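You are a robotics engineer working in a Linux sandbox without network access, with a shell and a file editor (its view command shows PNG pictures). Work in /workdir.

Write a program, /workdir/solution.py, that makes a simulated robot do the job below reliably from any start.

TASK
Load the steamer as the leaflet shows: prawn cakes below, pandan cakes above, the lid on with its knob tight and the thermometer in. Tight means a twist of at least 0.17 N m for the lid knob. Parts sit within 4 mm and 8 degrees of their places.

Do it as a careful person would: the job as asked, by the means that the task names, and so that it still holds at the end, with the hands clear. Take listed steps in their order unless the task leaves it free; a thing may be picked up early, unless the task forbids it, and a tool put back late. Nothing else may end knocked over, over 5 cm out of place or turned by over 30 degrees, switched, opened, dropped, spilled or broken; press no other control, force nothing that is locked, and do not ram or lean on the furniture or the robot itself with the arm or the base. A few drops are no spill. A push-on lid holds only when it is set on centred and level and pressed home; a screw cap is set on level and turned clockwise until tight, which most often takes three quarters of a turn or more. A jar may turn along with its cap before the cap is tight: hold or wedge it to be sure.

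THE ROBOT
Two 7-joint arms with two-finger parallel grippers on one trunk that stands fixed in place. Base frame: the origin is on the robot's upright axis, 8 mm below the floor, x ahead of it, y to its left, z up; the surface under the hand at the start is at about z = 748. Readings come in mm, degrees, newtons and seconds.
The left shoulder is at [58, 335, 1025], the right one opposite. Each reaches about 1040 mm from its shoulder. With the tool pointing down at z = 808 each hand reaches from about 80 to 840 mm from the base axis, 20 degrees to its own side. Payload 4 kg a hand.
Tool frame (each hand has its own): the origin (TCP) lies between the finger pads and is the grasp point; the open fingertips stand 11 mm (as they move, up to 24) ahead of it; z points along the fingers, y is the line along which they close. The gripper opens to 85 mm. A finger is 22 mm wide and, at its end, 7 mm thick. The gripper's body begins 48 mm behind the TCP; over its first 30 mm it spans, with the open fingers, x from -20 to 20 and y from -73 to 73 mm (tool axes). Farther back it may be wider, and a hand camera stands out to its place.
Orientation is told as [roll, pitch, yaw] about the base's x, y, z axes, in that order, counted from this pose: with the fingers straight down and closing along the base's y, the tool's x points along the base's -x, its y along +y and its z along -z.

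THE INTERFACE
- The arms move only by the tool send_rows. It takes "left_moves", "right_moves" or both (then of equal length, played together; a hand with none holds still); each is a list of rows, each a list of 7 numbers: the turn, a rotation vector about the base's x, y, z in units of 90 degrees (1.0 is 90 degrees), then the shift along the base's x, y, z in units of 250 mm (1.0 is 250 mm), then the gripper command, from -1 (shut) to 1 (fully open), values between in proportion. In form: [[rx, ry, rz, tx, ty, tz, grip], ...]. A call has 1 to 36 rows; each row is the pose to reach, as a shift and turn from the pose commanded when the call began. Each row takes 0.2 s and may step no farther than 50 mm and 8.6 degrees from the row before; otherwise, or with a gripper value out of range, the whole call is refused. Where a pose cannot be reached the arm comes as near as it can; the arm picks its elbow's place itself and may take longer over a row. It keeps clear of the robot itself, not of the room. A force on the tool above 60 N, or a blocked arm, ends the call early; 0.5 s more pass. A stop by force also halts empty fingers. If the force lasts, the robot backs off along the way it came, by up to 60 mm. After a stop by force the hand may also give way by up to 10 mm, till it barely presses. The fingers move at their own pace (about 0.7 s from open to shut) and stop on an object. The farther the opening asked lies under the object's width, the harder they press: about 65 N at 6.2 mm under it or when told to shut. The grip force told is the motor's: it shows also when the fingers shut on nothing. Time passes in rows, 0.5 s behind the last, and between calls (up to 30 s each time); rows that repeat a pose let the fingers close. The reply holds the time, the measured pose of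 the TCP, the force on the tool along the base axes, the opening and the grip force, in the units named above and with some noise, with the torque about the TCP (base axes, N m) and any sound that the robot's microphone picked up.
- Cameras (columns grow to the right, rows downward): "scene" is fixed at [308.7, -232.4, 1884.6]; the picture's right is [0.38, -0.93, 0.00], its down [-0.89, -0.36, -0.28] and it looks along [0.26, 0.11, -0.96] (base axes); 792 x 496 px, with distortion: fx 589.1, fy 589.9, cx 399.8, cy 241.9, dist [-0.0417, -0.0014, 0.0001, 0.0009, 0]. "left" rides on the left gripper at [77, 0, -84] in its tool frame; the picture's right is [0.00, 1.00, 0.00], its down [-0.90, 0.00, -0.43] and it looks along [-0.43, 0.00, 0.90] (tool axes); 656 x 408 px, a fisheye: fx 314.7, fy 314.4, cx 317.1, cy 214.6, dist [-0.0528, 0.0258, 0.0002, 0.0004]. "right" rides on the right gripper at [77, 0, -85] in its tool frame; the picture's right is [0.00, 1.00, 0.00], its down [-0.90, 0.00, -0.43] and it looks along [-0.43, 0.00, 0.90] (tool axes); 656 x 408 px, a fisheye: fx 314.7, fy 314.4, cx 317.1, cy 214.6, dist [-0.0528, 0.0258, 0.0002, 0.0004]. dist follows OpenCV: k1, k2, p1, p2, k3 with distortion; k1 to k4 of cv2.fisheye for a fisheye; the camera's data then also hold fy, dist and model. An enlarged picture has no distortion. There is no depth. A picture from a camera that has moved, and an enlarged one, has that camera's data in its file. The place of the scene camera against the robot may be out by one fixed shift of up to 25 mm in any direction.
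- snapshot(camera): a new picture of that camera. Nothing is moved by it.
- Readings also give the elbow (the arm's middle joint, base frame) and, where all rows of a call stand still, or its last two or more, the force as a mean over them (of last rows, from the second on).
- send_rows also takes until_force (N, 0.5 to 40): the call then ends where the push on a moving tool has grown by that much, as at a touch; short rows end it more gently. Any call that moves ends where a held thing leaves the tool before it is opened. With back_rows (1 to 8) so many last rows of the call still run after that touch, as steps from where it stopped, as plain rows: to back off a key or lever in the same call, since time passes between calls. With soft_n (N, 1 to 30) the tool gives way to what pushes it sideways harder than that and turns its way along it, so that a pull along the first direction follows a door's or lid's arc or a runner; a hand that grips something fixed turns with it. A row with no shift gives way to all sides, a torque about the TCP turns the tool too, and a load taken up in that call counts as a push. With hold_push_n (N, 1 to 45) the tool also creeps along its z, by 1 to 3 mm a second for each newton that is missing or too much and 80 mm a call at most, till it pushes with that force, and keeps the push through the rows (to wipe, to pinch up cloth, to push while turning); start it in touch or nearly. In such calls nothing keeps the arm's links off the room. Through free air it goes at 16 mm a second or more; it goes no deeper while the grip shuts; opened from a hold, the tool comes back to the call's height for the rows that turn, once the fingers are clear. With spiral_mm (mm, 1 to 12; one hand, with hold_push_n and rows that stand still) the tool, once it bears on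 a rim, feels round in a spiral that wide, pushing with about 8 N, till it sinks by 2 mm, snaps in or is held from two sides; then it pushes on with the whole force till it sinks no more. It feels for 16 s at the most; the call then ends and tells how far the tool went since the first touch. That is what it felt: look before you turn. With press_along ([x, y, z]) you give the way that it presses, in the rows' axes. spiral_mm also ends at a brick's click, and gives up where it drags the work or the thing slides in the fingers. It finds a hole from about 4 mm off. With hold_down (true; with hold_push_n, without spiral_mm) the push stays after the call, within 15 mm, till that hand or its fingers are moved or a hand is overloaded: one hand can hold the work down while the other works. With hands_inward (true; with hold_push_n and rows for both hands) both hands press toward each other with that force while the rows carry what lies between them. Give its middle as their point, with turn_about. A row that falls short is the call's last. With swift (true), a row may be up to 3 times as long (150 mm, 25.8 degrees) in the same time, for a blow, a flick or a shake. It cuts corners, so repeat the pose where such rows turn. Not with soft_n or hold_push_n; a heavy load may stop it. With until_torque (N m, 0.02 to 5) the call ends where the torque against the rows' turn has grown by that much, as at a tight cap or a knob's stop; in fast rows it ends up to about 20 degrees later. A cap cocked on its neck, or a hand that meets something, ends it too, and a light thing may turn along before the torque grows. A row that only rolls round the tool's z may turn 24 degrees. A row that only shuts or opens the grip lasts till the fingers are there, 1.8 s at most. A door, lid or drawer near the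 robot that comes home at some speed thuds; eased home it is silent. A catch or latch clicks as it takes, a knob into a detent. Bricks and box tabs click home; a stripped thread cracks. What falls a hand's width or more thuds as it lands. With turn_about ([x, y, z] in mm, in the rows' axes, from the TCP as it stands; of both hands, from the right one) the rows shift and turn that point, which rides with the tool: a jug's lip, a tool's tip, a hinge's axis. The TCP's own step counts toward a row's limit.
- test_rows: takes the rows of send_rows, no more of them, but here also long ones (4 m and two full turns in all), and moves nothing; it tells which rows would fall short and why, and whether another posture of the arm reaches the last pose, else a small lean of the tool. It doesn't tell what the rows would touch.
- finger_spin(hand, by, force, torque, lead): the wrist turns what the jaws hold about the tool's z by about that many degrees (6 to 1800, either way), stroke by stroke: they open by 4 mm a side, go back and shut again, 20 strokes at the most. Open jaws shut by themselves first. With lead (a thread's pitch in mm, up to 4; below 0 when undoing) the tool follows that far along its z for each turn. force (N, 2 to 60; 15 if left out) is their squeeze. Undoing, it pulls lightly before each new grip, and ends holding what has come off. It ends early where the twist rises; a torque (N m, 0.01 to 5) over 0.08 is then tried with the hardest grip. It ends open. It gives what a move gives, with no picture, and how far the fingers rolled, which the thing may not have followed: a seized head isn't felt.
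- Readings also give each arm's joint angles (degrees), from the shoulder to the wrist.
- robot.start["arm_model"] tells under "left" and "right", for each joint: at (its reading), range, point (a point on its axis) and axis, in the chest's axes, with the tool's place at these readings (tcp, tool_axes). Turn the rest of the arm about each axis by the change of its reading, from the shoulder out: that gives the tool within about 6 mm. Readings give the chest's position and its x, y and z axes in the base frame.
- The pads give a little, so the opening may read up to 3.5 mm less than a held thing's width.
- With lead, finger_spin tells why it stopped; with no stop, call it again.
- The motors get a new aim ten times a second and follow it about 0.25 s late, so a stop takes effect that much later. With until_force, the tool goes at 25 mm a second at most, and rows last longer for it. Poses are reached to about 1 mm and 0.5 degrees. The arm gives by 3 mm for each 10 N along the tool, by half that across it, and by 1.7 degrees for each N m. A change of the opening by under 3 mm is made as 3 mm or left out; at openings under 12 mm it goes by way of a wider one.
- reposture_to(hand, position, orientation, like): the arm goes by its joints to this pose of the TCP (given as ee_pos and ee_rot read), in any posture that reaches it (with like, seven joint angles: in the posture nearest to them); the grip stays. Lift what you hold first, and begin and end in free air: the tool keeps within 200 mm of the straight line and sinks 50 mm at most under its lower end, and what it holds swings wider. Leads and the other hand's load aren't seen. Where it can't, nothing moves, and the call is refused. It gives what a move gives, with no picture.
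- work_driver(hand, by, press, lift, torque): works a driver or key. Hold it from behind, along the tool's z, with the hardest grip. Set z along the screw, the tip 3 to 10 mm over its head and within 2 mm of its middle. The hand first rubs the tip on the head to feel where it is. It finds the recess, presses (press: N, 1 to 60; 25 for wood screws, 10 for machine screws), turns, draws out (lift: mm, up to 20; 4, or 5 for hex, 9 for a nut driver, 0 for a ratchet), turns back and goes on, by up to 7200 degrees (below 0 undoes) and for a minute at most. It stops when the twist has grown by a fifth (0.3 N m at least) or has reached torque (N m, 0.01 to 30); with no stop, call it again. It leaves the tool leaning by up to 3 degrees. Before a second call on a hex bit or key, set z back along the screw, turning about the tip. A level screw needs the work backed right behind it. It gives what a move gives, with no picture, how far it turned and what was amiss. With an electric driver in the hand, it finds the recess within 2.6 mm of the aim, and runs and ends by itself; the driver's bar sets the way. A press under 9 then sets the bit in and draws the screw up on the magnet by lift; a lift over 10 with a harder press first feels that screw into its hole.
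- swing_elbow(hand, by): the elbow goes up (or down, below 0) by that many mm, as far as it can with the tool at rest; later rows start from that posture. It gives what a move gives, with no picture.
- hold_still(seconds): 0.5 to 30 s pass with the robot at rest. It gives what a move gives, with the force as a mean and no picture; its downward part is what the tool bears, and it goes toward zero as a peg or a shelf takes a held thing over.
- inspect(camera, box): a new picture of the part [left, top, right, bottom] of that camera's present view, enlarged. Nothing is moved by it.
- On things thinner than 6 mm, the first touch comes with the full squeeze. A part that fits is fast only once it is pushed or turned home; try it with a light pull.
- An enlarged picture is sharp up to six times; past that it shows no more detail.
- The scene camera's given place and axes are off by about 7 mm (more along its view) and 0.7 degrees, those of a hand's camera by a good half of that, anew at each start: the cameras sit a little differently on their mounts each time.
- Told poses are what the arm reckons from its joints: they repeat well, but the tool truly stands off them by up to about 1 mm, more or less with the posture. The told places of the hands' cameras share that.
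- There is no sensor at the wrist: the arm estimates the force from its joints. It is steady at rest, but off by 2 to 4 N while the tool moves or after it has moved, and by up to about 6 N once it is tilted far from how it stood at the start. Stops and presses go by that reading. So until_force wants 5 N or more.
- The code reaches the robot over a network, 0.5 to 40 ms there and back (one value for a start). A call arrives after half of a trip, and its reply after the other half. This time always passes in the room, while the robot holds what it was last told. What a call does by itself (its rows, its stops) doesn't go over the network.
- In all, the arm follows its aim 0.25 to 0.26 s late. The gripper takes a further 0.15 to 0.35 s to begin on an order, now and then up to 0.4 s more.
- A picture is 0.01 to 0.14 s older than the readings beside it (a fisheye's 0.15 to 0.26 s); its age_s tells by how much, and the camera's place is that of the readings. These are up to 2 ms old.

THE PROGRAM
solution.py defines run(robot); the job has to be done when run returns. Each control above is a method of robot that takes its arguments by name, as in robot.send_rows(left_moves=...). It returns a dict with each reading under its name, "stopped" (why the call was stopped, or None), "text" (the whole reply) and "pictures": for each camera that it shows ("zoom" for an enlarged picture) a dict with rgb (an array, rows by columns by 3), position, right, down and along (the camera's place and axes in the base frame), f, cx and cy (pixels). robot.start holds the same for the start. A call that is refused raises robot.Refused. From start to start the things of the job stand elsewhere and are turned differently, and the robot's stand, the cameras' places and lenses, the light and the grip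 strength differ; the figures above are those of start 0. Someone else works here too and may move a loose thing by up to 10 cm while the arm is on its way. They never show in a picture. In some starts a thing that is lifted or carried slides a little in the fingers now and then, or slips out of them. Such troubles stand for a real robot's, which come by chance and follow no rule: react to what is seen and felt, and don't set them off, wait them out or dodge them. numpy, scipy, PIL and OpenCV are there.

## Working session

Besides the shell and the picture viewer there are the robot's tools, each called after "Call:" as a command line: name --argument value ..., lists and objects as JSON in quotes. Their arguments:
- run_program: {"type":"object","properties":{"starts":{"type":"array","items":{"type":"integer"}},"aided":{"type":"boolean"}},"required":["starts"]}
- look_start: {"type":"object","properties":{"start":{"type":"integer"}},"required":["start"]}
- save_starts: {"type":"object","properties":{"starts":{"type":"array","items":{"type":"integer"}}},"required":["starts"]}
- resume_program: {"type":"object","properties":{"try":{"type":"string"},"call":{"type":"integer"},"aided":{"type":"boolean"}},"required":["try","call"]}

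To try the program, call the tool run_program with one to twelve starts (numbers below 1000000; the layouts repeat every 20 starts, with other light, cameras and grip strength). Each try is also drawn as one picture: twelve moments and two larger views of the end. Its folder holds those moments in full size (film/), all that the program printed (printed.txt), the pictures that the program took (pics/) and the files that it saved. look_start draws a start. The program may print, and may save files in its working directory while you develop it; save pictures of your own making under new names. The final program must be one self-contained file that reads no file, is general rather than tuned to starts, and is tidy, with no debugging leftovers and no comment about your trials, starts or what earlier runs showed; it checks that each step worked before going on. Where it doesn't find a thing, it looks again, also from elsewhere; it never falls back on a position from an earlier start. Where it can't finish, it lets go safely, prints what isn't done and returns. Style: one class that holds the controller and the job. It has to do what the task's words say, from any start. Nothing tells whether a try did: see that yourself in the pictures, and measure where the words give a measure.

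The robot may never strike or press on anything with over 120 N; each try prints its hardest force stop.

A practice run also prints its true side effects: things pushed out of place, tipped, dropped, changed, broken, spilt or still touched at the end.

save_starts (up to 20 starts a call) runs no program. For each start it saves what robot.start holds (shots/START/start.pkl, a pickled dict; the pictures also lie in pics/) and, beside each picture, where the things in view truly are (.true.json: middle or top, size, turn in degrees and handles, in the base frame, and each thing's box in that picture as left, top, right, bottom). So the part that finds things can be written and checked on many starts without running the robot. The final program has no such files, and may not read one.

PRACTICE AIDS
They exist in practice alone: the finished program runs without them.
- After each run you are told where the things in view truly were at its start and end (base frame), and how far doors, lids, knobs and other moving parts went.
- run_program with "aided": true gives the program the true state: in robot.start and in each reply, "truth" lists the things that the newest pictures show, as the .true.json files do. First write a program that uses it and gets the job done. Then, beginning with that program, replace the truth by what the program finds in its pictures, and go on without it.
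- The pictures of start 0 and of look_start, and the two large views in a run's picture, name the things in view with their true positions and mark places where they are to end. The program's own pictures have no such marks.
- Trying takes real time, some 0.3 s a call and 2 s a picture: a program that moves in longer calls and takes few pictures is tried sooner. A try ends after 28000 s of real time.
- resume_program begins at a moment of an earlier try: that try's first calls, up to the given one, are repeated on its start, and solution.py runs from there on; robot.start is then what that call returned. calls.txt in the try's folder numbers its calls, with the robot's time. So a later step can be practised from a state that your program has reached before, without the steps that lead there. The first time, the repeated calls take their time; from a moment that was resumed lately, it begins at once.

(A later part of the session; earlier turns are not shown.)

```bash
cd /workdir && cat dev/p2.py && cat dev/h.py
```

```text
# ---------------------------------------------------------------- finding the parts

def colour(pic, points):
    return np.log(sample(pic["rgb"], project(pic, points))[0] + 8.0)


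def ring_colours(pic, part, *rings):
    return colour(pic, part.at + np.vstack([ring(r, z, 24) for r, z in rings])[:, :3] @ part.axes.T)


def flavour_of(pic, cup):
    """Both kinds have a topping that is redder than the cake; a pandan cake is green."""
    cake = ring_colours(pic, cup, (15, 20.5), (18, 22))
    topping = ring_colours(pic, cup, (4, 23), (7, 23), (8.5, 23)).mean(0) - np.median(cake, 0)
    if topping @ [1, -1, 0] > 0.08:
        return "pandan" if np.percentile(cake @ [-1, 2, -1], 80) - topping @ [0, 1, -1] > 0.27 else "prawn"


def locate(pic, shape, at, span, free):
    """A part that rests near this place, however it is turned."""
    if shape is GAUGE:
        lying = [(at + Z * z, turn(Z * a) @ turn(Y * tilt)) for z, tilt in ((17, 90), (17.8, 118)) for a in range(0, 360, 8)]
        return fit(pic, shape, [(at + Z * 6, UPRIGHT), (at + Z * 40, turn(Y * 180))] + lying, span, SLIDE_TURN, tries=6)
    if shape is KNOB:
        knob = fit(pic, shape, [(at, UPRIGHT)], span, SLIDE)
        top, around = (np.median(ring_colours(pic, knob, rim), 0) for rim in ((10, 24), (35, 0)))
        return knob._replace(score=knob.score * (top[0] < around[0] - 0.15 and top[0] - top[2] < 0.5))
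    if shape is LID:
        lid = fit(pic, shape, [(at, UPRIGHT)], span, SLIDE)
        red = uniform_filter1d(colour(pic, lid.at + ring(56, 34, 360)[:, :3]) @ [1, -1, 0], 15, mode="wrap")
        lid = refine([pic], shape, lid.at, turn(Z * red.argmax()), free)
        return lid._replace(score=lid.score * (red.max() - np.median(red) > 0.3))
    return fit(pic, shape, [(at, turn(Z * a)) for a in range(0, shape.period, 3)], span, free)


def clutter_in(pic, z):
    """Points at which the picture shows something on the table, and the middles of small things."""
    view, points, seen = plan_view(pic, z + 15, 1.5)
    field = edge_field(view) * cv2.erode(np.uint8(seen), np.ones((7, 7)))
    strong = cv2.blur(np.float32(abs(field) > 0.06), (4, 4))[::4, ::4] > 0.2
    field /= abs(field) + 0.06
    total, real, imaginary = (cv2.GaussianBlur(v, (0, 0), 9) for v in (abs(field), field.real, field.imag))
    return points[::4, ::4][strong], peaks(total - np.hypot(real, imaginary), points, 35, 0.07)


def candidates(pic, shape, z):
    """Places on the table at which the picture may show this part."""
    if shape is GAUGE:
        return clutter_in(pic, z)[1] - Z * 15
    radius, _, rim = shape.edges[0, :3]
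    return circles(pic, radius + 0.7, z + rim, 0.3)[:4 if radius > 50 else 40] - Z * rim


def leaflets_in(pics, pot):
    """The leaflets that stand at the back of the table."""
    fits = []
    for pic in pics:
        poses = [(np.array([pot[0] + x, pic["position"][1] + y, pot[2]]), turn(Z * a))
                 for x, y, a in product((180, 270), range(-420, 421, 70), range(-8, 9, 2))]
        fits += [refine(pics, LEAFLET, f.at, f.axes, SLIDE_TURN) for f in search(pic, LEAFLET, poses, 70)[:6]]
    kept = []
    for found in sorted(fits, key=lambda f: -f.score):
        if found.score * len(pics) > 0.8 and all(norm(found.at - other.at) > 600 for other in kept):
            kept.append(found)
    return kept


def camera_at(pic, at, axes):
    return {**pic, "position": at, "right": axes[:, 0], "down": axes[:, 1], "along": axes[:, 2]}


def remounted(pic, error):
    """The picture with its camera shifted and turned in its own axes."""
    axes = np.column_stack([pic["right"], pic["down"], pic["along"]])
    return camera_at(pic, pic["position"] + axes @ error[:3], axes @ turn(error[3:6]))


def mount_errors(series):
    """From each camera's views of a tier: how the cameras sit, the table's height, and the misfit that is left."""
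    def holes(at, axes):
        return at + (HOLES + Z * 12.5) @ axes.T

    def misfit(x):
        errors = []
        for views, own in zip(series, x[1:].reshape(-1, 9)):
            true = holes([own[6], own[7], x[0]], turn(Z * own[8]))
            errors.append(own[:6] * np.repeat([0.3 / 4, 0.3 / 0.4], 3))
            for pic, tier in views:
                gaps = project(remounted(pic, own), true) - project(pic, holes(tier.at, tier.axes))
                errors.append(np.r_[gaps.real, gaps.imag] * norm(tier.at - pic["position"]) / pic["f"])
        return np.concatenate(errors)

    tiers = [views[0][1] for views in series]
    guess = [[0] * 6 + [*tier.at[:2], bearing(tier.axes[:, 0])] for tier in tiers]
    best = least_squares(misfit, np.r_[tiers[0].at[2], np.ravel(guess)])
    return best.x[1:].reshape(-1, 9)[:, :6], best.x[0], best.fun.std()


# ---------------------------------------------------------------- the arms

SIDE = {"left": 1, "right": -1}
OTHER = {"left": "right", "right": "left"}
SHOULDER = {hand: np.array([58.0, 335 * side, 1025]) for hand, side in SIDE.items()}
EYE, EYE_AXES = np.array([77.0, 0, -84]), turn(Y * -25.5) @ turn(Z * 90)
HOME_JOINTS = [0, 20, 0, 85, 0, 75, 0]
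VANTAGES = {"left": [(620, 220), (440, 280), (460, 60)],
            "right": [(640, -240), (720, -520), (460, -500), (440, -220)]}


def tool(heading, lean=0.0):
    """Tool axes with the camera on the heading's side and the wrist leaning away from that side."""
    return turn(Z * heading) @ turn(Y * -lean) @ np.diag([1.0, -1.0, -1.0])


def coordinates(at, axes, near):
    """A tool pose as position, swing from straight down, and the heading that is nearest to the given one."""
    lean = swing(-Z, axes[:, 2])
    return np.r_[at, lean, near + wrap(bearing(turn(-lean) @ axes[:, 0]) - near)]


def pose_at(stop):
    return stop[:3].copy(), turn(stop[3:6]) @ tool(stop[6])


def steps(a, b, shift, twist):
    change = b - a
    rows = max(norm(change[:3]) / shift, (norm(change[3:6]) + abs(change[6])) / twist, 1)
    return list(np.linspace(a, b, int(np.ceil(rows)) + 1)[1:])


def wrist_of(hand, at, axes):
    return at - 310 * axes[:, 2] - SHOULDER[hand]


def overreach(hand, at, axes):
    """The level shift by which a pose lies beyond the arm's reach."""
    wrist = wrist_of(hand, at, axes)
    return unit(flat(wrist)) * max(0, norm(flat(wrist)) - np.sqrt(720 ** 2 - wrist[2] ** 2))


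def excess(value, limit, scale):
    return (max(value - limit, 0) / scale) ** 2


def strain(hand, at, axes):
    """How awkward a pose is for the arm with its elbow up; about 100 at the end of its reach or of a joint."""
    wrist = wrist_of(hand, at, axes)
    reach = norm(wrist)
    fold = np.degrees(np.arccos(min(reach / 820, 1)))
    forearm = turn(unit(np.cross(Z, wrist)) * fold) @ unit(wrist)
    bend, roll = angle(forearm, axes[:, 2]), abs(bearing(forearm @ axes))
    return (excess(reach, 690, 3) + excess(300, reach, 5) + excess(fold + 8, angle(Z, wrist), 2.5)
            + excess(bend, 102, 1.5) + excess(25, bend, 2.5) + excess(roll, 0, 60) + excess(roll, 125, 4))


def hand_points(opening):
    """Points on the hand in tool axes, each with the room that it needs; those on the fingers need none."""
    tip, half = fingertip(opening), opening / 2
    rows = [(x, half + y, tip - z, 0) for x in (-11, 0, 11) for y, z in ((0, 0), (7, 0), (14, 8))]
    rows += [(x, y, z, 4) for x in (-16, 16) for y, z in ((half + 24, tip - 45), (66, -55), (66, -100))]
    rows += [(97, 15, -91, 6), (70, 15, -75, 6), (-55, 25, -90, 6), (85, 50, -145, 10), (105, 45, -200, 10)]
    rows += [(x, -y, z, room) for x, y, z, room in rows]
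    return np.array(rows + [(0, 0, -150, 50), (0, 0, -230, 58), (0, 0, -310, 70)])


def gaps_to(points, cylinders):
    return np.maximum(cdist(points[:, :2], cylinders[:, :2]) - cylinders[:, 3], points[:, 2:3] - cylinders[:, 2])


def grip_pose(shape, at, heading, lean=0, side=1):
    """The tool pose that holds an upright part at this place."""
    axes = tool(heading, lean)
    pads = at + side * shape.grip.out * axes[:, 1] + Z * (shape.grip.height + 8 + 9 * abs(axes[2, 0]))
    return pads - (fingertip(shape.grip.loose - 10) - 8) * axes[:, 2], axes


# ======== development harness
import sys, time, pickle, traceback
np.set_printoptions(precision=1,suppress=True,linewidth=220)
T0=time.time(); LOG=open('log.txt','w',1); _print=print; S={'n':0,'truth':None,'me':None,'calls':0}
def log(*a): _print('%4.0f %5.0f #%d'%(time.time()-T0,S['me'].readings['time_s'] if S['me'] else 0,S['calls']),*a,file=LOG)
def print(*a): log('PRINT',*a); _print(*a)
NAMES={id(POT):'steamer pot',id(TIER):'steamer tier',id(CUP):'cake',id(LID):'steamer lid',id(KNOB):'lid knob',id(GAUGE):'thermometer',id(LEAFLET):'leaflet'}
def versus(f):
    n=NAMES.get(id(f.shape),'?'); c=f.at+f.axes[:,2]*(15 if f.shape is GAUGE else f.shape.height/2)
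    L=[t for t in S['truth'] or [] if t['name'].endswith(n)]
    s='%s %s yaw %.1f tilt %.1f score %.2f'%(n,f.at,bearing(f.axes[:,0]),angle(f.axes[:,2],-Z if f.shape is GAUGE else Z),f.score)
    if L:
        t=min(L,key=lambda t:norm(c-t['centre'])); s+=' ERR %s yaw %.1f ttilt %d'%(c-t['centre'],wrap(bearing(f.axes[:,0])-t['yaw'],f.shape.period) if f.shape.period>12 else 0,t['tilt'])
    return s
def wrapf(name):
    g=globals()[name]
    def w(*a,**k):
        r=g(*a,**k); c=sys._getframe(1).f_code.co_name
        if c not in('locate','<listcomp>'): log('   ',name,c,versus(r))
        return r
    globals()[name]=w
wrapf('fit'); wrapf('locate')
class Counted:
    def __init__(s,r): s.r=r; s.start=r.start; s.Refused=r.Refused
    def __getattr__(s,k):
        def f(**kw): S['calls']+=1; return getattr(s.r,k)(**kw)
        return f
class Dev(SteamerLoader):
    def play(s,h,stops,*a,**k):
        f=sys._getframe(1); c=f.f_code.co_name+'<'+f.f_back.f_code.co_name
        try: return super().play(h,stops,*a,**k)
        finally:
            r=s.readings; ex=[l[:160] for l in r['text'].split('\n') if not l.startswith(('left_','right_','chest','time_s','left joints','right joints','stopped'))]
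            e=coordinates(*s.pose(h),stops[-1][6])-stops[-1]
            log(h[0],c,s.pose(h)[0],'h%.0f l%.0f'%(s.aim[h][6],norm(s.aim[h][3:6])),'e',e[:3],'%.1f'%norm(e[3:]),'F',s.read(h,'contact_force'),'M%.2f'%s.read(h,'moment')[2],'o',r[h+'_opening'],r[h+'_gripper_force'],'j',np.round(r[h+'_joint angles']).astype(int),(r['stopped'] or '')[:110],ex or '')
    def picture(s,h,*a):
        p=super().picture(h,*a); S['n']+=1; c=sys._getframe(1).f_code.co_name
        q={k:v for k,v in p.items() if k!='rgb'}; q['png']=cv2.imencode('.png',p['rgb'])[1]; q['truth']=S['truth']; q['table']=s.table
        pickle.dump(q,open('p%03d.pkl'%S['n'],'wb')); log('PIC',S['n'],h,c); return p
    def state(s):
        d={k:v for k,v in s.__dict__.items() if k not in('robot','readings','tier_views')}
        d['parts']={n:(NAMES[id(p.shape)],*p[1:]) for n,p in s.parts.items()}; d['lens']={h:{k:v for k,v in s.robot.start['pictures'][h].items() if k!='rgb'} for h in SIDE}; return d
    def persist(s,step,tries):
        S['step']=S.get('step',-1)+1; pickle.dump((S['calls'],S['step'],s.state()),open('state%d.pkl'%S['step'],'wb'))
        log('STEP',S['step'],getattr(step,'func',step).__name__); r=super().persist(step,tries)
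        if S['step']==2:
            log('table',s.table,s.mount,'clutter',len(s.clutter))
            for n,p in s.parts.items(): log('   ',n,p.at,'%.2f'%p.score)
        return r
    def job(s): return super().job()[S.get('step',-1)+1:LAST]
    def let_go(s,h):
        if sys.exc_info()[1]: log('TRACE',[f.name for f in traceback.extract_tb(sys.exc_info()[2])],sys.exc_info()[1])
        return super().let_go(h)
LAST=99; RESUME=None
def run(robot):
    r=Counted(robot)
    for k in('snapshot','inspect'):
        def f(k=k,**kw):
            S['calls']+=1; x=getattr(robot,k)(**kw); S['truth']=x.get('truth'); return x
        setattr(r,k,f)
    me=S['me']=Dev(r)
    if RESUME:
        import base64; S['calls'],step,d=pickle.loads(base64.b64decode(RESUME)); S['step']=step-1; sh={NAMES[id(x)]:x for x in(POT,TIER,CUP,LID,KNOB,GAUGE,LEAFLET)}
        r.start=dict(r.start,pictures={h:dict(v,rgb=np.zeros((408,656,3),np.uint8)) for h,v in d.pop('lens').items()})
        d['parts']={n:Found(sh[p[0]],*p[1:]) for n,p in d['parts'].items()}; me.__dict__.update(d)
    try: me.run()
    except Exception: log(traceback.format_exc()); raise
    log('END cpu',time.process_time())
```

```bash
cd /workdir && sed -n 1,330p dev/p3.py
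```

```text
class SteamerLoader:
    """Controls the two arms and loads the steamer. A setback raises RuntimeError, and the step is tried again."""

    def __init__(self, robot):
        self.robot, self.readings = robot, robot.start
        self.aim = {hand: self.reckon(hand) for hand in SIDE}
        self.opening = {hand: 85 for hand in SIDE}
        self.mount = {hand: np.zeros(6) for hand in SIDE}
        self.tier_views = {}
        self.table = 745.0                        # rough until the cameras have measured it
        self.parts = {}                           # by name; a held part keeps the place it was taken from
        self.held = {}                            # by hand: the part's name, place and axes in the tool's frame
        self.numbers = count(1)
        self.clutter = np.zeros((0, 3))
        self.free_spots = [np.array([550.0, 350, 0])]  # no furniture stands to the right of these
        self.top = "pot"                          # the steamer's uppermost part
        self.offset = np.zeros(3)                 # of that part from the pot's axis
        self.yaw = -90.0                          # where the lid's grommet is to point
        self.lid_place = None

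    # ------------------------------------------------------------ moving

    def read(self, hand, name):
        return np.array(self.readings[f"{hand}_{name}"], float)

    def pose(self, hand):
        axes = Rotation.from_euler("xyz", self.read(hand, "ee_rot"), degrees=True).as_matrix() @ tool(180)
        return self.read(hand, "ee_pos"), axes

    def reckon(self, hand):
        """The hand's coordinates, with the heading wound as far as its wrist is."""
        at, axes = self.pose(hand)
        return coordinates(at, axes, bearing(at - SHOULDER[hand]) - SIDE[hand] * self.read(hand, "joint angles")[6])

    def play(self, hand, stops, shift=45, twist=8.4, **limits):
        """Goes through the stops. Returns whether one of the limits ended the move early."""
        way = [row for a, b in zip([self.aim[hand], *stops], stops) for row in steps(a, b, shift, twist)]
        while way:
            start, start_axes = pose_at(self.aim[hand])
            rows = ([*turn_of(axes @ start_axes.T) / 90, *(at - start) / 250, self.opening[hand] / 42.5 - 1]
                    for at, axes in map(pose_at, way[:36]))
            rows = np.array(list(takewhile(lambda row: norm(row[:3]) < 1.9, rows)))
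            self.readings = self.robot.send_rows(**{f"{hand}_moves": rows.tolist()}, **limits)
            self.aim[hand], way = way[len(rows) - 1], way[len(rows):]
            stopped = self.readings["stopped"]
            if stopped or "out of reach" in self.readings["text"]:
                self.aim[hand] = coordinates(*self.pose(hand), self.aim[hand][6])
            if hand in self.held and not self.grips(hand):
                raise RuntimeError(f"the {self.part_with(hand)} slipped out of the {hand} hand")
            if stopped and not limits:
                raise RuntimeError(stopped)
            if stopped:
                return True
        return False

    def move(self, hand, at=None, axes=None, by=0, pause=0, **options):
        """Moves straight to a pose or by a shift, and stays there for some rows."""
        now, now_axes = pose_at(self.aim[hand])
        goal = coordinates((now if at is None else at) + by, now_axes if axes is None else axes, self.aim[hand][6])
        return self.play(hand, [goal] * (1 + pause), **options)

    def set_opening(self, hand, opening):
        self.opening[hand] = opening
        self.move(hand)

    def grips(self, hand):
        return self.read(hand, "opening") > self.opening[hand] + 0.8

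    def travel(self, hand, at, axes, opening=None):
        """Goes to a pose in free air, rising no higher than it takes to clear what stands on the way."""
        goal = coordinates(at - overreach(hand, at, axes), axes, bearing(at - SHOULDER[hand]))
        way = np.array([self.aim[hand], *steps(self.aim[hand], goal, 30, 8)])
        self.opening[hand] = opening or self.opening[hand]
        body, cylinders = hand_points(self.opening[hand]), self.obstacles()
        if hand in self.held:
            name, offset, turned = self.held[hand]
            shape = self.parts[name].shape
            load = offset + np.vstack([ring(shape.radius, 0, 20)[:, :3], Z * shape.height]) @ turned.T
            body = np.vstack([body, np.pad(load, [(0, 0), (0, 1)])])
            if shape is not GAUGE:
                way[:, 3:6] = turn(np.outer(way[:, 6] - goal[6], Z)) @ goal[3:6]
        for stop in way:
            stop[:3] -= overreach(hand, *pose_at(stop))
            points = stop[:3] + body[:, :3] @ pose_at(stop)[1].T
            aside = Y * min(0, (self.room_on_left(points) - body[:, 3]).min())
            near = cdist((points + aside)[:, :2], cylinders[:, :2]) < cylinders[:, 3] + body[:, 3:] + 14
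            tops = np.where(near, cylinders[:, 2], 0).max(1, initial=self.table + 44)
            stop[:3] += aside + Z * max(0, (tops + body[:, 3] + 14 - points[:, 2]).max())
        heights = maximum_filter1d(way[:, 2], 3)
        way[:, 2] = np.minimum(np.maximum.accumulate(heights), np.maximum.accumulate(heights[::-1])[::-1])
        way[:, :3] -= [overreach(hand, *pose_at(stop)) for stop in way]
        self.play(hand, [*way, goal, goal])
        reached = coordinates(*self.pose(hand), goal[6])
        if norm(reached - goal) > 1.6:
            self.aim[hand] = reached
            self.play(hand, [goal, goal])

    def park(self, hand):
        """Takes the hand out of the other one's way, and brings the arm back to its usual posture."""
        middle = self.parts["pot"].at[1] if "pot" in self.parts else 0
        at = np.array([520, middle + SIDE[hand] * 410, self.table + 240])
        at[1] += min(0, self.room_on_left(at[None])[0] - 95)
        if norm(self.aim[hand][:3] - at) > 30:
            self.travel(hand, at, tool(0))
            self.unwind(hand)

    def unwind(self, hand):
        joints = self.read(hand, "joint angles")
        if joints[1] < 0 or abs(joints[[2, 4]]).max() > 75:
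            at, axes = pose_at(self.aim[hand])
            self.travel(hand, np.array([520, SIDE[hand] * min(abs(at[1]), 300), 1110]), axes)
            self.readings = self.robot.reposture_to(hand=hand, position=self.read(hand, "ee_pos").tolist(),
                                                    orientation=[0, 0, 180], like=HOME_JOINTS)
            self.aim[hand] = self.reckon(hand)
            self.travel(hand, at, tool(0))

    # ------------------------------------------------------------ choosing poses

    def obstacles(self, least=0):
        """Cylinders (x, y, top, radius) around the known parts of at least that radius."""
        rows = [(0, 0, 0, 0)]
        for name, part in self.parts.items():
            if part.shape.radius >= least and all(name != load[0] for load in self.held.values()):
                bulk = np.array(part.shape.bulk)
                rows.append(np.column_stack([part.at + bulk[:, :3] @ part.axes.T, bulk[:, 3]]))
        return np.vstack(rows)

    def room_on_left(self, points):
        """Furniture may stand right beside the table, so the hands go no farther left than the job's things."""
        spots = np.array(self.free_spots)
        return (spots[:, 1] - 0.15 * abs(points[:, :1] - spots[:, 0])).max(1) - points[:, 1]

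    def easiest(self, hand, poses, opening=85, penalties=0):
        """The pose that suits the arm best and leaves the hand most room, and its cost."""
        body, cylinders, costs = hand_points(opening), self.obstacles(), []
        cylinders = cylinders[norm(cylinders[:, :2] - poses[0][0][:2]) < 400]
        clutter = self.clutter[norm(self.clutter - poses[0][0]) < 170]
        clutter = np.pad(flat(clutter) + Z * (self.table + 44), [(0, 0), (0, 1)])
        finger = body[:, 3] == 0
        for at, axes in poses:
            points = at + body[:, :3] @ axes.T
            gaps = gaps_to(points, cylinders)
            gaps[np.ix_(finger, norm(cylinders[:, :2] - points[finger, :2].mean(0)) < cylinders[:, 3])] = 99
            gaps = np.minimum(gaps.min(1, initial=99), self.room_on_left(points))
            gaps = np.minimum(gaps, points[:, 2] - self.table + 99 * finger) - body[:, 3]
            unknown = gaps_to(points, clutter).min(1, initial=99) - body[:, 3]
            costs.append(strain(hand, at, axes) + sum(excess(10, gaps[group].min(), 1) + excess(10, unknown[group].min(), 1.4)
                                                      for group in (finger, ~finger)))
        costs = np.add(costs, penalties)
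        return poses[costs.argmin()], costs.min()

    # ------------------------------------------------------------ looking

    def picture(self, hand, at=None, radius=0):
        """The hand camera's whole view, or the enlarged surroundings of a point."""
        tcp, axes = self.pose(hand)
        if at is None:
            pic = self.robot.snapshot(camera=hand)["pictures"][hand]
        else:
            view = remounted(camera_at(self.robot.start["pictures"][hand], tcp + axes @ EYE, axes @ EYE_AXES), self.mount[hand])
            middle, half = project(view, at), view["f"] * radius / norm(at - view["position"])
            corners = np.clip(np.add([middle.real, middle.imag], [[-half], [half]]), 0, view["rgb"].shape[1::-1])
            pic = self.robot.inspect(camera=hand, box=corners.astype(int).ravel().tolist())["pictures"]["zoom"]
        opening = self.read(hand, "opening") + 5 * (hand in self.held)
        return remounted({**pic, "hand": (tcp, axes, opening)}, self.mount[hand])

    def look_down(self, hand, at, distance, headings=range(-90, 91, 30), leans=range(-5, 46, 10)):
        """Aims the camera at a point, from straight above if the arm can."""
        ahead, options = bearing(at - SHOULDER[hand]), list(product(headings, leans))
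        poses = [(at - axes @ (EYE + distance * EYE_AXES[:, 2]), axes) for axes in (tool(ahead + a, b) for a, b in options)]
        self.park(OTHER[hand])
        self.travel(hand, *self.easiest(hand, poses, penalties=[((lean - 25) / 6) ** 2 for _, lean in options])[0], 85)

    def sweep(self, hand, rounds, first=()):
        """Pictures of the hand's side of the table; each round looks from other places."""
        spots = [(spot, 0) for spot in first]
        for (x, y), spot in product([(0, 0), (80, 70), (-50, -70)][:rounds], VANTAGES[hand]):
            spots.append((np.add(spot, [x, SIDE[hand] * y]), -y / 2))
        for spot, heading in spots:
            self.look_down(hand, np.array([*spot[:2], self.table]), 390, [heading, heading - 45])
            yield self.picture(hand)

    def hidden(self, pic, points, margin, least):
        """Whether the lines of sight to these points pass near a known part of at least that radius."""
        cylinders, eye = self.obstacles(least), pic["position"]
        slopes = (points - eye) / (points[:, 2:] - eye[2])
        return np.any([gaps_to(eye + slopes * (self.table + z - eye[2]), cylinders).min(1) < margin
                       for z in (0, 20, 40, 70, 100, 140, 180, 220, 260) if self.table + z < eye[2]], axis=0)

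    def remember(self, name, part):
        self.parts[name] = part
        self.free_spots.append(part.at + Y * (part.shape.radius + 36))
        if name == self.top and name != "pot":
            self.parts["pot"] = self.parts["pot"]._replace(at=flat(part.at - self.offset) + Z * self.table)
        return part

    def note_cakes(self, pic):
        middles = circles(pic, 23.3, self.table + 26, 0.5)
        for middle in middles[~self.hidden(pic, middles, 3, 50)][:20]:
            cup = refine([pic], CUP, middle - Z * 26, UPRIGHT, SLIDE)
            plain = angle(Z, pic["position"] - middle) < 47 and in_sight(pic, middle + ring(20, 0, 12)[:, :3]).all()
            if plain and cup.score > 0.55 and flavour_of(pic, cup):
                known = [name for name, part in self.parts.items() if part.shape is CUP and norm(part.at - cup.at) < 40]
                self.remember(known[0] if known else f"{flavour_of(pic, cup)} cake {next(self.numbers)}", cup)

    def note_clutter(self, pic):
        def plain(points):
            return (unit(pic["position"] - points) @ Z > 0.84) & in_sight(pic, points)

        points = clutter_in(pic, self.table)[0]
        points = points[plain(points)]
        self.clutter = np.vstack([self.clutter[~plain(self.clutter)], points[~self.hidden(pic, points, 9, 0)]])

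    def look_closely(self, hand, shape, at):
        """Measures a part from above, if it is there. One that rests flat gets the height of its level."""
        small = shape.radius < 50
        levels = self.table + LEVELS
        level = levels[abs(levels - at[2]).argmin()] if self.on_steamer(at) else self.table
        at = flat(at) + Z * level
        self.look_down(hand, at + Z * shape.height / 2, 230 if small else 260)
        part = locate(self.picture(hand, at + Z * shape.height / 2, 60 if small else 145), shape, at, 25, FREE)
        if not small and abs(part.at[2] - level) < 4 and angle(part.axes[:, 2], Z) < 1.5:
            part = part._replace(at=flat(part.at) + Z * level, axes=turn(Z * bearing(part.axes[:, 0])))
        return part if part.score > 0.45 and (small or abs(part.at[2] - level) < 20) else None

    def examine(self, hand, name, shape):
        """Measures a part where it was last seen, or else searches the table for it."""
        last = self.parts.get(name)
        part = last and self.look_closely(hand, shape, last.at)
        if part:
            return self.remember(name, part)
        if name == self.top != "pot":
            raise RuntimeError(f"the {name} is not to be seen on the steamer")
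        self.parts.pop(name, None)
        for pic in self.sweep(hand, 3, [last.at] if last else []):
            places = candidates(pic, shape, self.table)
            guesses = [locate(pic, shape, at, 22, SLIDE_TURN) for at in places[~self.hidden(pic, places, 3, 0)][:12]]
            for guess in sorted(guesses, key=lambda f: -f.score)[:3]:
                mine = shape is not TIER or SIDE[hand] * guess.at[1] > -30
                part = mine and guess.score > 0.3 and self.look_closely(hand, shape, flat(guess.at) + Z * self.table)
                if part:
                    return self.remember(name, part)
        raise RuntimeError(f"the {name} is nowhere to be seen")

    def on_steamer(self, at):
        return "pot" in self.parts and norm(flat(at - self.parts["pot"].at)) < POT.radius

    # ------------------------------------------------------------ handling

    def in_hand(self, hand):
        (at, axes), (name, offset, turned) = self.pose(hand), self.held[hand]
        return self.parts[name]._replace(at=at + axes @ offset, axes=axes @ turned)

    def hold(self, hand, name, part):
        at, axes = self.pose(hand)
        self.held[hand] = name, (part.at - at) @ axes, axes.T @ part.axes

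    def part_with(self, hand):
        part, name = self.in_hand(hand), self.held.pop(hand)[0]
        self.parts[name] = part
        return name

    def holding(self, hand, at, axes):
        """The tool pose that brings the held part to this pose."""
        _, offset, turned = self.held[hand]
        return at - axes @ turned.T @ offset, axes @ turned.T

    def close_on(self, hand, name, part):
        self.set_opening(hand, part.shape.grip.firm)
        if not self.grips(hand) or self.read(hand, "opening") > part.shape.grip.loose - 4:
            self.set_opening(hand, part.shape.grip.wide)
            raise RuntimeError(f"the fingers did not close on the {name}")
        self.hold(hand, name, part)

    def grasp(self, hand, name, at, axes):
        """Takes a part with the tool at this pose, after a last look from just above it."""
        part = self.parts[name]
        self.park(OTHER[hand])
        self.travel(hand, at - 48 * axes[:, 2], axes, part.shape.grip.loose if self.on_steamer(part.at) else part.shape.grip.wide)
        pic = self.picture(hand, part.at, 50) if part.shape.radius < 20 else self.picture(hand)
        seen = fit(pic, part.shape, [(part.at, part.axes)], 8, SLIDE_TURN)
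        if seen.score < 0.4:
            raise RuntimeError(f"the {name} is not where it was")
        at = at + seen.at - part.at
        if self.move(hand, at - 30 * axes[:, 2], until_force=8) or self.move(hand, at, until_force=8):
            self.move(hand, by=-30 * axes[:, 2])
            raise RuntimeError(f"the fingers met something at the {name}")
        self.parts[name] = seen
        self.close_on(hand, name, seen)
        self.move(hand, by=Z * 24, shift=8)

    def regard(self, hand):
        """Measures how the part sits in the fingers, in which it may have slid. Returns the picture."""
        part, (tcp, axes) = self.in_hand(hand), self.pose(hand)
        pic = self.picture(hand, part.at, 42) if part.shape is GAUGE else self.picture(hand)
        pads = tcp + 14 * axes[:, 2]
        poses = [(pads + pivot @ (part.at - pads) + slid * axes[:, 2], pivot @ part.axes)
                 for pivot in turn(np.outer([0, -3, 3, -7, 7, -12, 12, -18, 18], axes[:, 1])) for slid in (0, -3, 3, 6)]
        seen = fit(pic, part.shape, poses, 8, FREE if part.shape.radius > 20 else [0, 1, 2, 4], axes, tries=5)
        if seen.score < 0.3:
            raise RuntimeError(f"the {self.held[hand][0]} does not sit in the fingers as it should")
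        self.hold(hand, self.held[hand][0], seen)
        return pic

    def seat(self, hand, at, axes, depth):
        """Lowers the held part by touch; where it does not sink into its place, tries again just beside."""
        tcp, turned = self.holding(hand, at, axes)
        for aside in [0 * Z, *1.5 * toward(np.arange(0, 360, 60))]:
            if self.move(hand, tcp + aside + Z * (depth + 4), turned, until_force=10):
                break
            self.move(hand, tcp + aside - Z * 2, shift=2.5, until_force=6)
            if self.pose(hand)[0][2] - tcp[2] < depth * 0.55:
                return
            self.move(hand, by=Z * 4)
        self.move(hand, by=Z * 20)
        raise RuntimeError(f"the {self.held[hand][0]} does not go into its place")

    def release(self, hand):
        self.set_opening(hand, self.parts[self.part_with(hand)].shape.grip.loose)
        self.move(hand, by=Z * 36, shift=12, pause=1)

    def put_back(self, hand):
        """Sets the held part down where it was taken from."""
        part, turned = self.parts[self.held[hand][0]], self.in_hand(hand).axes
        axes = turn(swing(turned[:, 2], part.axes[:, 2])) @ turned
        poses = [self.holding(hand, part.at + Z * 30, turn(part.axes[:, 2] * a) @ axes) for a in range(0, 360, 12)]
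        self.travel(hand, *self.easiest(hand, poses, part.shape.grip.loose)[0])
        self.move(hand, by=Z * -34, shift=3, until_force=6)
```

```bash
cd /workdir && sed -n 330,800p dev/p3.py
```

```text
        self.move(hand, by=Z * -34, shift=3, until_force=6)
        self.release(hand)

    def carry(self, hand, name, place, by):
        """Takes an upright part and seats it at the place, turned by that angle or one that comes to the same."""
        part, plans = self.parts[name], []
        shape = part.shape
        leans = (0, 12, -12) if shape.radius > 50 else (0, 12, 22, 32, -15)
        for lean, side, first in product(leans, (1, -1)[:1 + bool(shape.grip.out)], range(0, shape.period, 12)):
            headings = np.arange(first, 360, shape.period)
            (pick, cost), (put, more) = (self.easiest(hand, [grip_pose(shape, at, a, lean, side) for a in turns], shape.grip.wide)
                                         for at, turns in ((part.at, headings), (place + Z * 24, headings + by)))
            plans.append((cost + more + (lean / 8) ** 2, pick, put))
        _, pick, put = min(plans, key=lambda plan: plan[0])
        axes = put[1] @ pick[1].T @ turn(Z * bearing(part.axes[:, 0]))
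        self.grasp(hand, name, *pick)
        self.travel(hand, *self.holding(hand, place + Z * 26, axes))
        pic = self.regard(hand)
        if shape is KNOB:
            place = self.steady_top(pic).at + Z * KNOB_SEAT
        self.seat(hand, place, axes, NESTING)
        self.release(hand)

    def steady_top(self, pic):
        """The steamer's uppermost part as this picture, taken from just above it, shows it."""
        top = self.parts[self.top]
        seen = fit(pic, top.shape, [(top.at, top.axes)], 10, SLIDE)
        if seen.score < 0.25:
            raise RuntimeError("the steamer is not where it was")
        return seen

    # ------------------------------------------------------------ the job: each step returns True once it is seen done

    def view_tier(self, hand, name):
        """Looks at a tier from several sides, which tells how the camera sits on the hand."""
        tier, views = self.examine(hand, name, TIER), []
        middle = tier.at + Z * 12
        for heading, lean, distance in ((0, 25, 330), (75, 35, 230), (75, 5, 210), (-75, 0, 210)):
            self.look_down(hand, middle, distance, [SIDE[hand] * heading], [lean])
            pic = self.picture(hand, middle, 95)
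            views.append((pic, fit(pic, TIER, [(tier.at, tier.axes)], 20, FREE)))
        self.tier_views[hand] = views
        return min(seen.score for _, seen in views) > 0.4 and mount_errors([views])[2] < 0.7

    def survey(self):
        errors, self.table, _ = mount_errors(list(self.tier_views.values()))
        self.mount = dict(zip(self.tier_views, errors))
        self.parts = {name: part._replace(at=flat(part.at) + Z * self.table) for name, part in self.parts.items()}
        pot = self.examine("right", "pot", POT)
        pics = [pic for hand in ("right", "left") for pic in self.sweep(hand, 1)]
        self.parts.update({f"leaflet {k}": leaflet for k, leaflet in enumerate(leaflets_in(pics, pot.at))})
        for note, pic in product((self.note_cakes, self.note_clutter), pics):
            note(pic)
        return True

    def stack(self, hand, name, shape):
        """Sets a tier or the lid on the steamer, centred over the pot and turned like it."""
        if name not in self.parts or not self.on_steamer(self.parts[name].at):
            base = self.examine(hand, self.top, self.parts[self.top].shape if self.top in self.parts else POT)
            self.yaw += wrap(bearing(base.axes[:, 0]) - self.yaw, base.shape.period)
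        base, part = self.parts[self.top], self.examine(hand, name, shape)
        place = base.at - self.offset / max(1, norm(self.offset) / 0.7) + Z * (base.shape.height - NESTING)
        by = wrap(self.yaw - bearing(part.axes[:, 0]), shape.period)
        if norm(part.at - place) > 2.8 or angle(part.axes[:, 2], Z) > 1.5 or abs(by) > 2.5:
            return self.carry(hand, name, place, by)
        self.top, self.offset = name, self.offset + flat(part.at - base.at)
        return True

    def loose_cakes(self, flavour):
        return [name for name in self.parts if name.startswith(flavour)]

    def fill(self, flavour):
        """Sets one more cake in the top tier."""
        tier = self.parts[self.top]
        loaded = [part.at for name, part in self.parts.items() if name.startswith("loaded")]
        holes = [hole for hole in (HOLES + Z * CUP_SEAT) @ tier.axes.T if all(norm(tier.at + hole - at) > 20 for at in loaded)]
        if not holes:
            return True
        for hand in SIDE:
            pics = self.sweep(hand, 3)
            while len(self.loose_cakes(flavour)) < len(holes) and (pic := next(pics, None)):
                self.note_cakes(pic)
        if not self.loose_cakes(flavour):
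            raise RuntimeError(f"no more {flavour} cakes are to be seen")
        hand, name, hole, pick, put = self.plan_cake(self.loose_cakes(flavour), holes)
        try:
            self.load_cake(hand, name, hole, pick, put)
        except RuntimeError:
            self.let_go(hand)
            self.find_cake(hand, name)
            raise

    def plan_cake(self, names, holes):
        """Shares the holes out so that every cake can be brought to its own, and picks the easiest one."""
        middle, styles = self.parts[self.top].at, list(product(SIDE, (0, 12, 22, -15)))
        picks = {(name, hand, lean): self.easiest(hand, [grip_pose(CUP, self.parts[name].at, a, lean) for a in range(0, 360, 12)],
                                                  CUP.grip.wide, excess(SIDE[hand] * (middle - self.parts[name].at)[1], 100, 10))
                 for name in names for hand, lean in styles}
        puts = [{(hand, lean): self.easiest(hand, [grip_pose(CUP, middle + hole + Z * 54, bearing(hole) + a, lean) for a in (0, 180)],
                                            CUP.grip.loose, (lean / 8) ** 2) for hand, lean in styles} for hole in holes]
        costs = np.array([[[picks[(name, *style)][1] + put[style][1] for style in styles] for put in puts] for name in names])
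        plans = []
        for cake, hole in zip(*linear_sum_assignment(costs.min(2))):
            name, (hand, lean) = names[cake], styles[costs[cake, hole].argmin()]
            pick, cost = picks[name, hand, lean]
            urgency = 1000 * self.on_steamer(self.parts[name].at) + 20 * self.on_steamer(self.aim[hand][:3]) - cost
            plans.append((urgency, hand, name, holes[hole], pick, puts[hole][hand, lean][0]))
        return max(plans, key=lambda plan: plan[0])[1:]

    def load_cake(self, hand, name, hole, pick, put):
        self.grasp(hand, name, *pick)
        self.travel(hand, *put)
        place, axes = self.steady_top(self.regard(hand)).at + hole, self.in_hand(hand).axes
        self.seat(hand, place, turn(swing(axes[:, 2], Z)) @ axes, 10)
        self.release(hand)
        pic = self.picture(hand)
        place = self.steady_top(pic).at + hole
        cup = fit(pic, CUP, [(place, UPRIGHT)], 10, SHIFT_TILT)
        if cup.score < 0.4 or norm(cup.at - place) > 3.5 or angle(cup.axes[:, 2], Z) > 6:
            raise RuntimeError(f"the {name} does not sit in its hole")
        self.parts[f"loaded {name}"] = self.parts.pop(name)._replace(at=place)

    def find_cake(self, hand, name):
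        """Looks for a cake that has gone astray."""
        last = self.parts.pop(name).at
        tier = self.examine(hand, self.top, TIER)
        pic = self.picture(hand, tier.at + Z * 30, 110)
        for middle in circles(pic, 23.3, tier.at[2] + CUP_SEAT + 28, 0.4)[:8]:
            cup = refine([pic], CUP, middle - Z * 26, UPRIGHT, SHIFT_TILT)
            if cup.score > 0.5 and flavour_of(pic, cup) and all(norm(cup.at - part.at) > 25 for part in self.parts.values() if part.shape is CUP):
                self.parts[name] = cup
                return
        self.note_cakes(next(self.sweep(hand, 1, [last])))

    def set_knob(self):
        lid = self.examine("right", "lid", LID)
        self.lid_place = lid.at
        if self.knob_on("right", lid):
            return True
        self.examine("right", "knob", KNOB)
        self.note_clutter(self.picture("right"))
        self.carry("right", "knob", lid.at + Z * KNOB_SEAT, 0)

    def knob_on(self, hand, lid):
        seat = lid.at + Z * (KNOB_SEAT - 2)
        knob = locate(self.picture(hand, seat + Z * 20, 50), KNOB, seat, 8, SLIDE)
        return knob.score > 0.45 and norm(knob.at - seat) < 3

    def hold_lid(self, hand, lid):
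        """Presses on the lid's slope with the fingertips, from the side, so that it does not turn with the knob."""
        bearings = [SIDE[hand] * a for a in range(50, 131, 10) if angle(toward(SIDE[hand] * a), lid.axes[:, 0]) > 28]
        poses = [(lid.at + 65 * toward(a) + Z * 36 - tool(a, -50) @ [10, 0, 23], tool(a, -50)) for a in bearings]
        self.travel(hand, *self.easiest(hand, poses, 14, [((abs(a) - 90) / 15) ** 2 for a in bearings])[0], 14)
        if not self.move(hand, by=Z * -26, shift=2, until_force=6):
            raise RuntimeError("the holding hand did not meet the lid")
        self.move(hand, by=Z * -11, shift=3)

    def tighten(self):
        """Screws the knob down stroke by stroke until the twist shows that it is tight."""
        def at_knob(hand, lid, roll, turned=0):
            heading = bearing(lid.at - SHOULDER[hand]) + roll
            return grip_pose(KNOB, lid.at + Z * (KNOB_SEAT - min(turned / 360, 4)), heading)

        hand = min(SIDE, key=lambda h: strain(h, *at_knob(h, self.parts["lid"], 0)) + 20 * SIDE[h])
        lid = self.examine(hand, "lid", LID)
        at, axes = at_knob(hand, lid, 80)
        self.travel(hand, at + Z * 22, axes, KNOB.grip.loose)
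        self.hold_lid(OTHER[hand], lid)
        if self.move(hand, at, until_force=10):
            raise RuntimeError("the fingers met something at the knob")
        tight = False
        for turned in range(0, 2200, 160):
            self.move(hand, *at_knob(hand, lid, 80, turned))
            self.set_opening(hand, 0)
            self.move(hand, by=Z * -4, shift=2)
            at, axes = at_knob(hand, lid, -80, turned + 160)
            while not tight and self.move(hand, at - Z * 4, axes, twist=8 if turned < 900 else 3, until_torque=0.33):
                tight = self.twist_holds(hand)
            self.move(hand, by=Z * max(0, self.pose(hand)[0][2] - self.aim[hand][2]))
            self.set_opening(hand, KNOB.grip.loose)
            if tight:
                break
        for each in (hand, OTHER[hand]):
            self.move(each, by=Z * 36, shift=12)
        return tight

    def twist_holds(self, hand):
        """Turns on in small steps to tell a tight knob from noise in the torque."""
        twists = []
        for _ in range(4):
            self.move(hand, axes=turn(Z * -2.5) @ pose_at(self.aim[hand])[1], twist=1.5)
            twists.append(self.read(hand, "moment")[2])
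            if twists[-1] > 0.5 or sum(twists[-2:]) > 0.7:
                return True
        return False

    def straighten_lid(self):
        """Turns and slides the lid back by its knob if it has followed the tightening."""
        lid = self.examine("right", "lid", LID)
        by, shift = wrap(self.yaw - bearing(lid.axes[:, 0])), flat(self.lid_place - lid.at)
        if abs(by) < 1.2 and (norm(shift) < 0.8 or norm(self.offset - shift) < 1.5):
            return True
        knob = lid.at + Z * (KNOB_SEAT - 4)
        poses = [grip_pose(KNOB, knob + Z * 24, a, lean) for a in range(-60, 91, 15) for lean in (0, 12)]
        at, axes = self.easiest("right", poses, KNOB.grip.loose)[0]
        self.travel("right", at, axes, KNOB.grip.loose)
        self.move("right", by=Z * -24, until_force=10)
        self.close_on("right", "knob", self.parts["knob"]._replace(at=knob, axes=UPRIGHT))
        self.move("right", *self.holding("right", knob + shift, turn(Z * by)), shift=1, twist=3)
        self.release("right")

    def insertion(self, hand, offset, turned):
        """The tool pose that holds the thermometer just over the grommet, and its cost."""
        lid = self.parts["lid"]
        above = lid.at + lid.axes @ GROMMET + Z * (GAUGE.height + 14)
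        return self.easiest(hand, [(above - tool(a) @ turned.T @ offset, tool(a) @ turned.T) for a in range(0, 360, 12)],
                            GAUGE.grip.loose, [excess(abs(wrap(a - self.yaw, 180)), 40, 3) for a in range(0, 360, 12)])

    def take_gauge(self):
        """Takes the thermometer across its dial. Returns whether the other hand has to take it over."""
        gauge, plans = self.examine("right", "thermometer", GAUGE), []
        self.note_clutter(self.picture("right"))
        for slant in range(-180, 180, 10):
            poses = []
            for roll in range(0, 360, 12):
                axes = gauge.axes @ turn(Z * roll) @ turn(Y * -slant)
                at = gauge.at - 14 * axes[:, 2]
                low = self.table + 2 - (at + hand_points(34)[:, :3] @ axes.T)[hand_points(34)[:, 3] == 0, 2].min()
                if angle(axes[:, 2], -Z) < 50 and abs(axes[2, 1]) < 0.25:
                    poses.append((at + max(low, 0) / axes[2, 2] * axes[:, 2], axes))
            if poses:
                pick, cost = self.easiest("right", poses, GAUGE.grip.wide, [(angle(axes[:, 2], -Z) / 12) ** 2 for _, axes in poses])
                if abs(slant) <= 90:
                    plans.append((cost + self.insertion("right", 14 * Z, turn(Y * slant))[1] + (slant / 16) ** 2, pick, slant, False))
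                if not -100 < slant < 90:
                    plans.append((cost + 30, pick, slant, True))
        _, pick, slant, over = min(plans, key=lambda plan: plan[0])
        self.parts["thermometer"] = gauge._replace(axes=pick[1] @ turn(Y * slant))
        self.grasp("right", "thermometer", *pick)
        return over

    def hand_over(self):
        """The left hand takes the dial from the front, its fingers crosswise to those of the right hand."""
        slant = min((0, -8, -16), key=lambda a: self.insertion("left", 16 * Z, turn(Y * a))[1] + (a / 8) ** 2)
        y, plans = min(self.parts["lid"].at[1] - 170, -130), []
        for x, z, heading, lean, roll in product((420, 500), (220, 290), (60, 85, 110), (-40, -60, -80), range(-90, 91, 45)):
            at, axes = np.array([x, y, self.table + z]), tool(heading, lean) @ turn(Z * roll)
            left = axes @ turn(Y * -slant)
            right, cost = self.easiest("right", [self.holding("right", at, axes @ turn(Z * a)) for a in (90, -90)], 34)
            plans.append((cost + self.easiest("left", [(at - 16 * left[:, 2], left)], 52)[1] + z / 50, right, left))
        _, right, left = min(plans, key=lambda plan: plan[0])
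        self.travel("right", *right)
        gauge = self.in_hand("right")
        self.travel("left", gauge.at - 66 * left[:, 2], left, GAUGE.grip.wide)
        poses = [(gauge.at + slid * left[:, 2], turn(right[1][:, 1] * a) @ gauge.axes) for a in range(-18, 19, 6) for slid in (-4, 0, 4)]
        seen = fit(self.picture("left", gauge.at, 40), GAUGE, poses, 12, SHIFT_TILT, left, tries=4)
        if seen.score < 0.5:
            raise RuntimeError("the left hand does not see the dial")
        left = turn(swing(gauge.axes[:, 2], seen.axes[:, 2])) @ left
        self.move("left", seen.at - 40 * left[:, 2], left, shift=15)
        if self.move("left", seen.at - 17 * left[:, 2], until_force=8):
            raise RuntimeError("the hands met at the dial")
        self.close_on("left", "thermometer", seen)
        del self.held["right"]
        self.set_opening("right", GAUGE.grip.wide)
        self.move("right", by=-70 * right[1][:, 2], shift=15)
        self.move("left", by=-40 * left[:, 2], shift=20)
        self.park("right")

    def insert_gauge(self):
        lid = self.examine("right", "lid", LID)
        place = lid.at + lid.axes @ GROMMET + Z * 6
        seen = fit(self.picture("right", place, 35), GAUGE, [(place, tool(0))], 6, SHIFT)
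        if seen.score > 0.5 and norm(seen.at - place) < 6:
            return True
        hand = "right"
        if self.take_gauge():
            self.hand_over()
            hand = "left"
        self.travel(hand, *self.insertion(hand, *self.held[hand][1:])[0])
        self.regard(hand)
        lid, axes = self.steady_top(self.picture(hand)), self.in_hand(hand).axes
        self.seat(hand, lid.at + lid.axes @ GROMMET + Z * 6, turn(swing(axes[:, 2], -Z)) @ axes, 30)
        self.release(hand)

    def let_go(self, hand):
        if hand in self.held:
            self.put_back(hand)
        else:
            self.move(hand, by=Z * 30, shift=15)

    def persist(self, step, tries):
        for _ in range(tries):
            try:
                if step():
                    return True
            except (RuntimeError, self.robot.Refused) as setback:
                print(f"Setback: {setback}")
                for hand in sorted(SIDE, key=lambda h: h in self.held):
                    self.let_go(hand)
        return False

    def job(self):
        return [("measuring the left camera", partial(self.view_tier, "left", "lower tier"), 4),
                ("measuring the right camera", partial(self.view_tier, "right", "upper tier"), 4),
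                ("surveying the table", self.survey, 3),
                ("the lower tier", partial(self.stack, "left", "lower tier", TIER), 7),
                ("the prawn cakes", partial(self.fill, "prawn"), 14),
                ("the upper tier", partial(self.stack, "right", "upper tier", TIER), 7),
                ("the pandan cakes", partial(self.fill, "pandan"), 14),
                ("the lid", partial(self.stack, "right", "lid", LID), 7),
                ("the knob", self.set_knob, 6),
                ("tightening the knob", self.tighten, 3),
                ("straightening the lid", self.straighten_lid, 4),
                ("the thermometer", self.insert_gauge, 6)]

    def run(self):
        job = self.job()
        while job and self.persist(*job[0][1:]):
            job.pop(0)
        for hand in SIDE:
            self.park(hand)
        print("Not done: " + ", ".join(label for label, _, _ in job) if job else "The steamer is loaded.")


def run(robot):
    SteamerLoader(robot).run()
```

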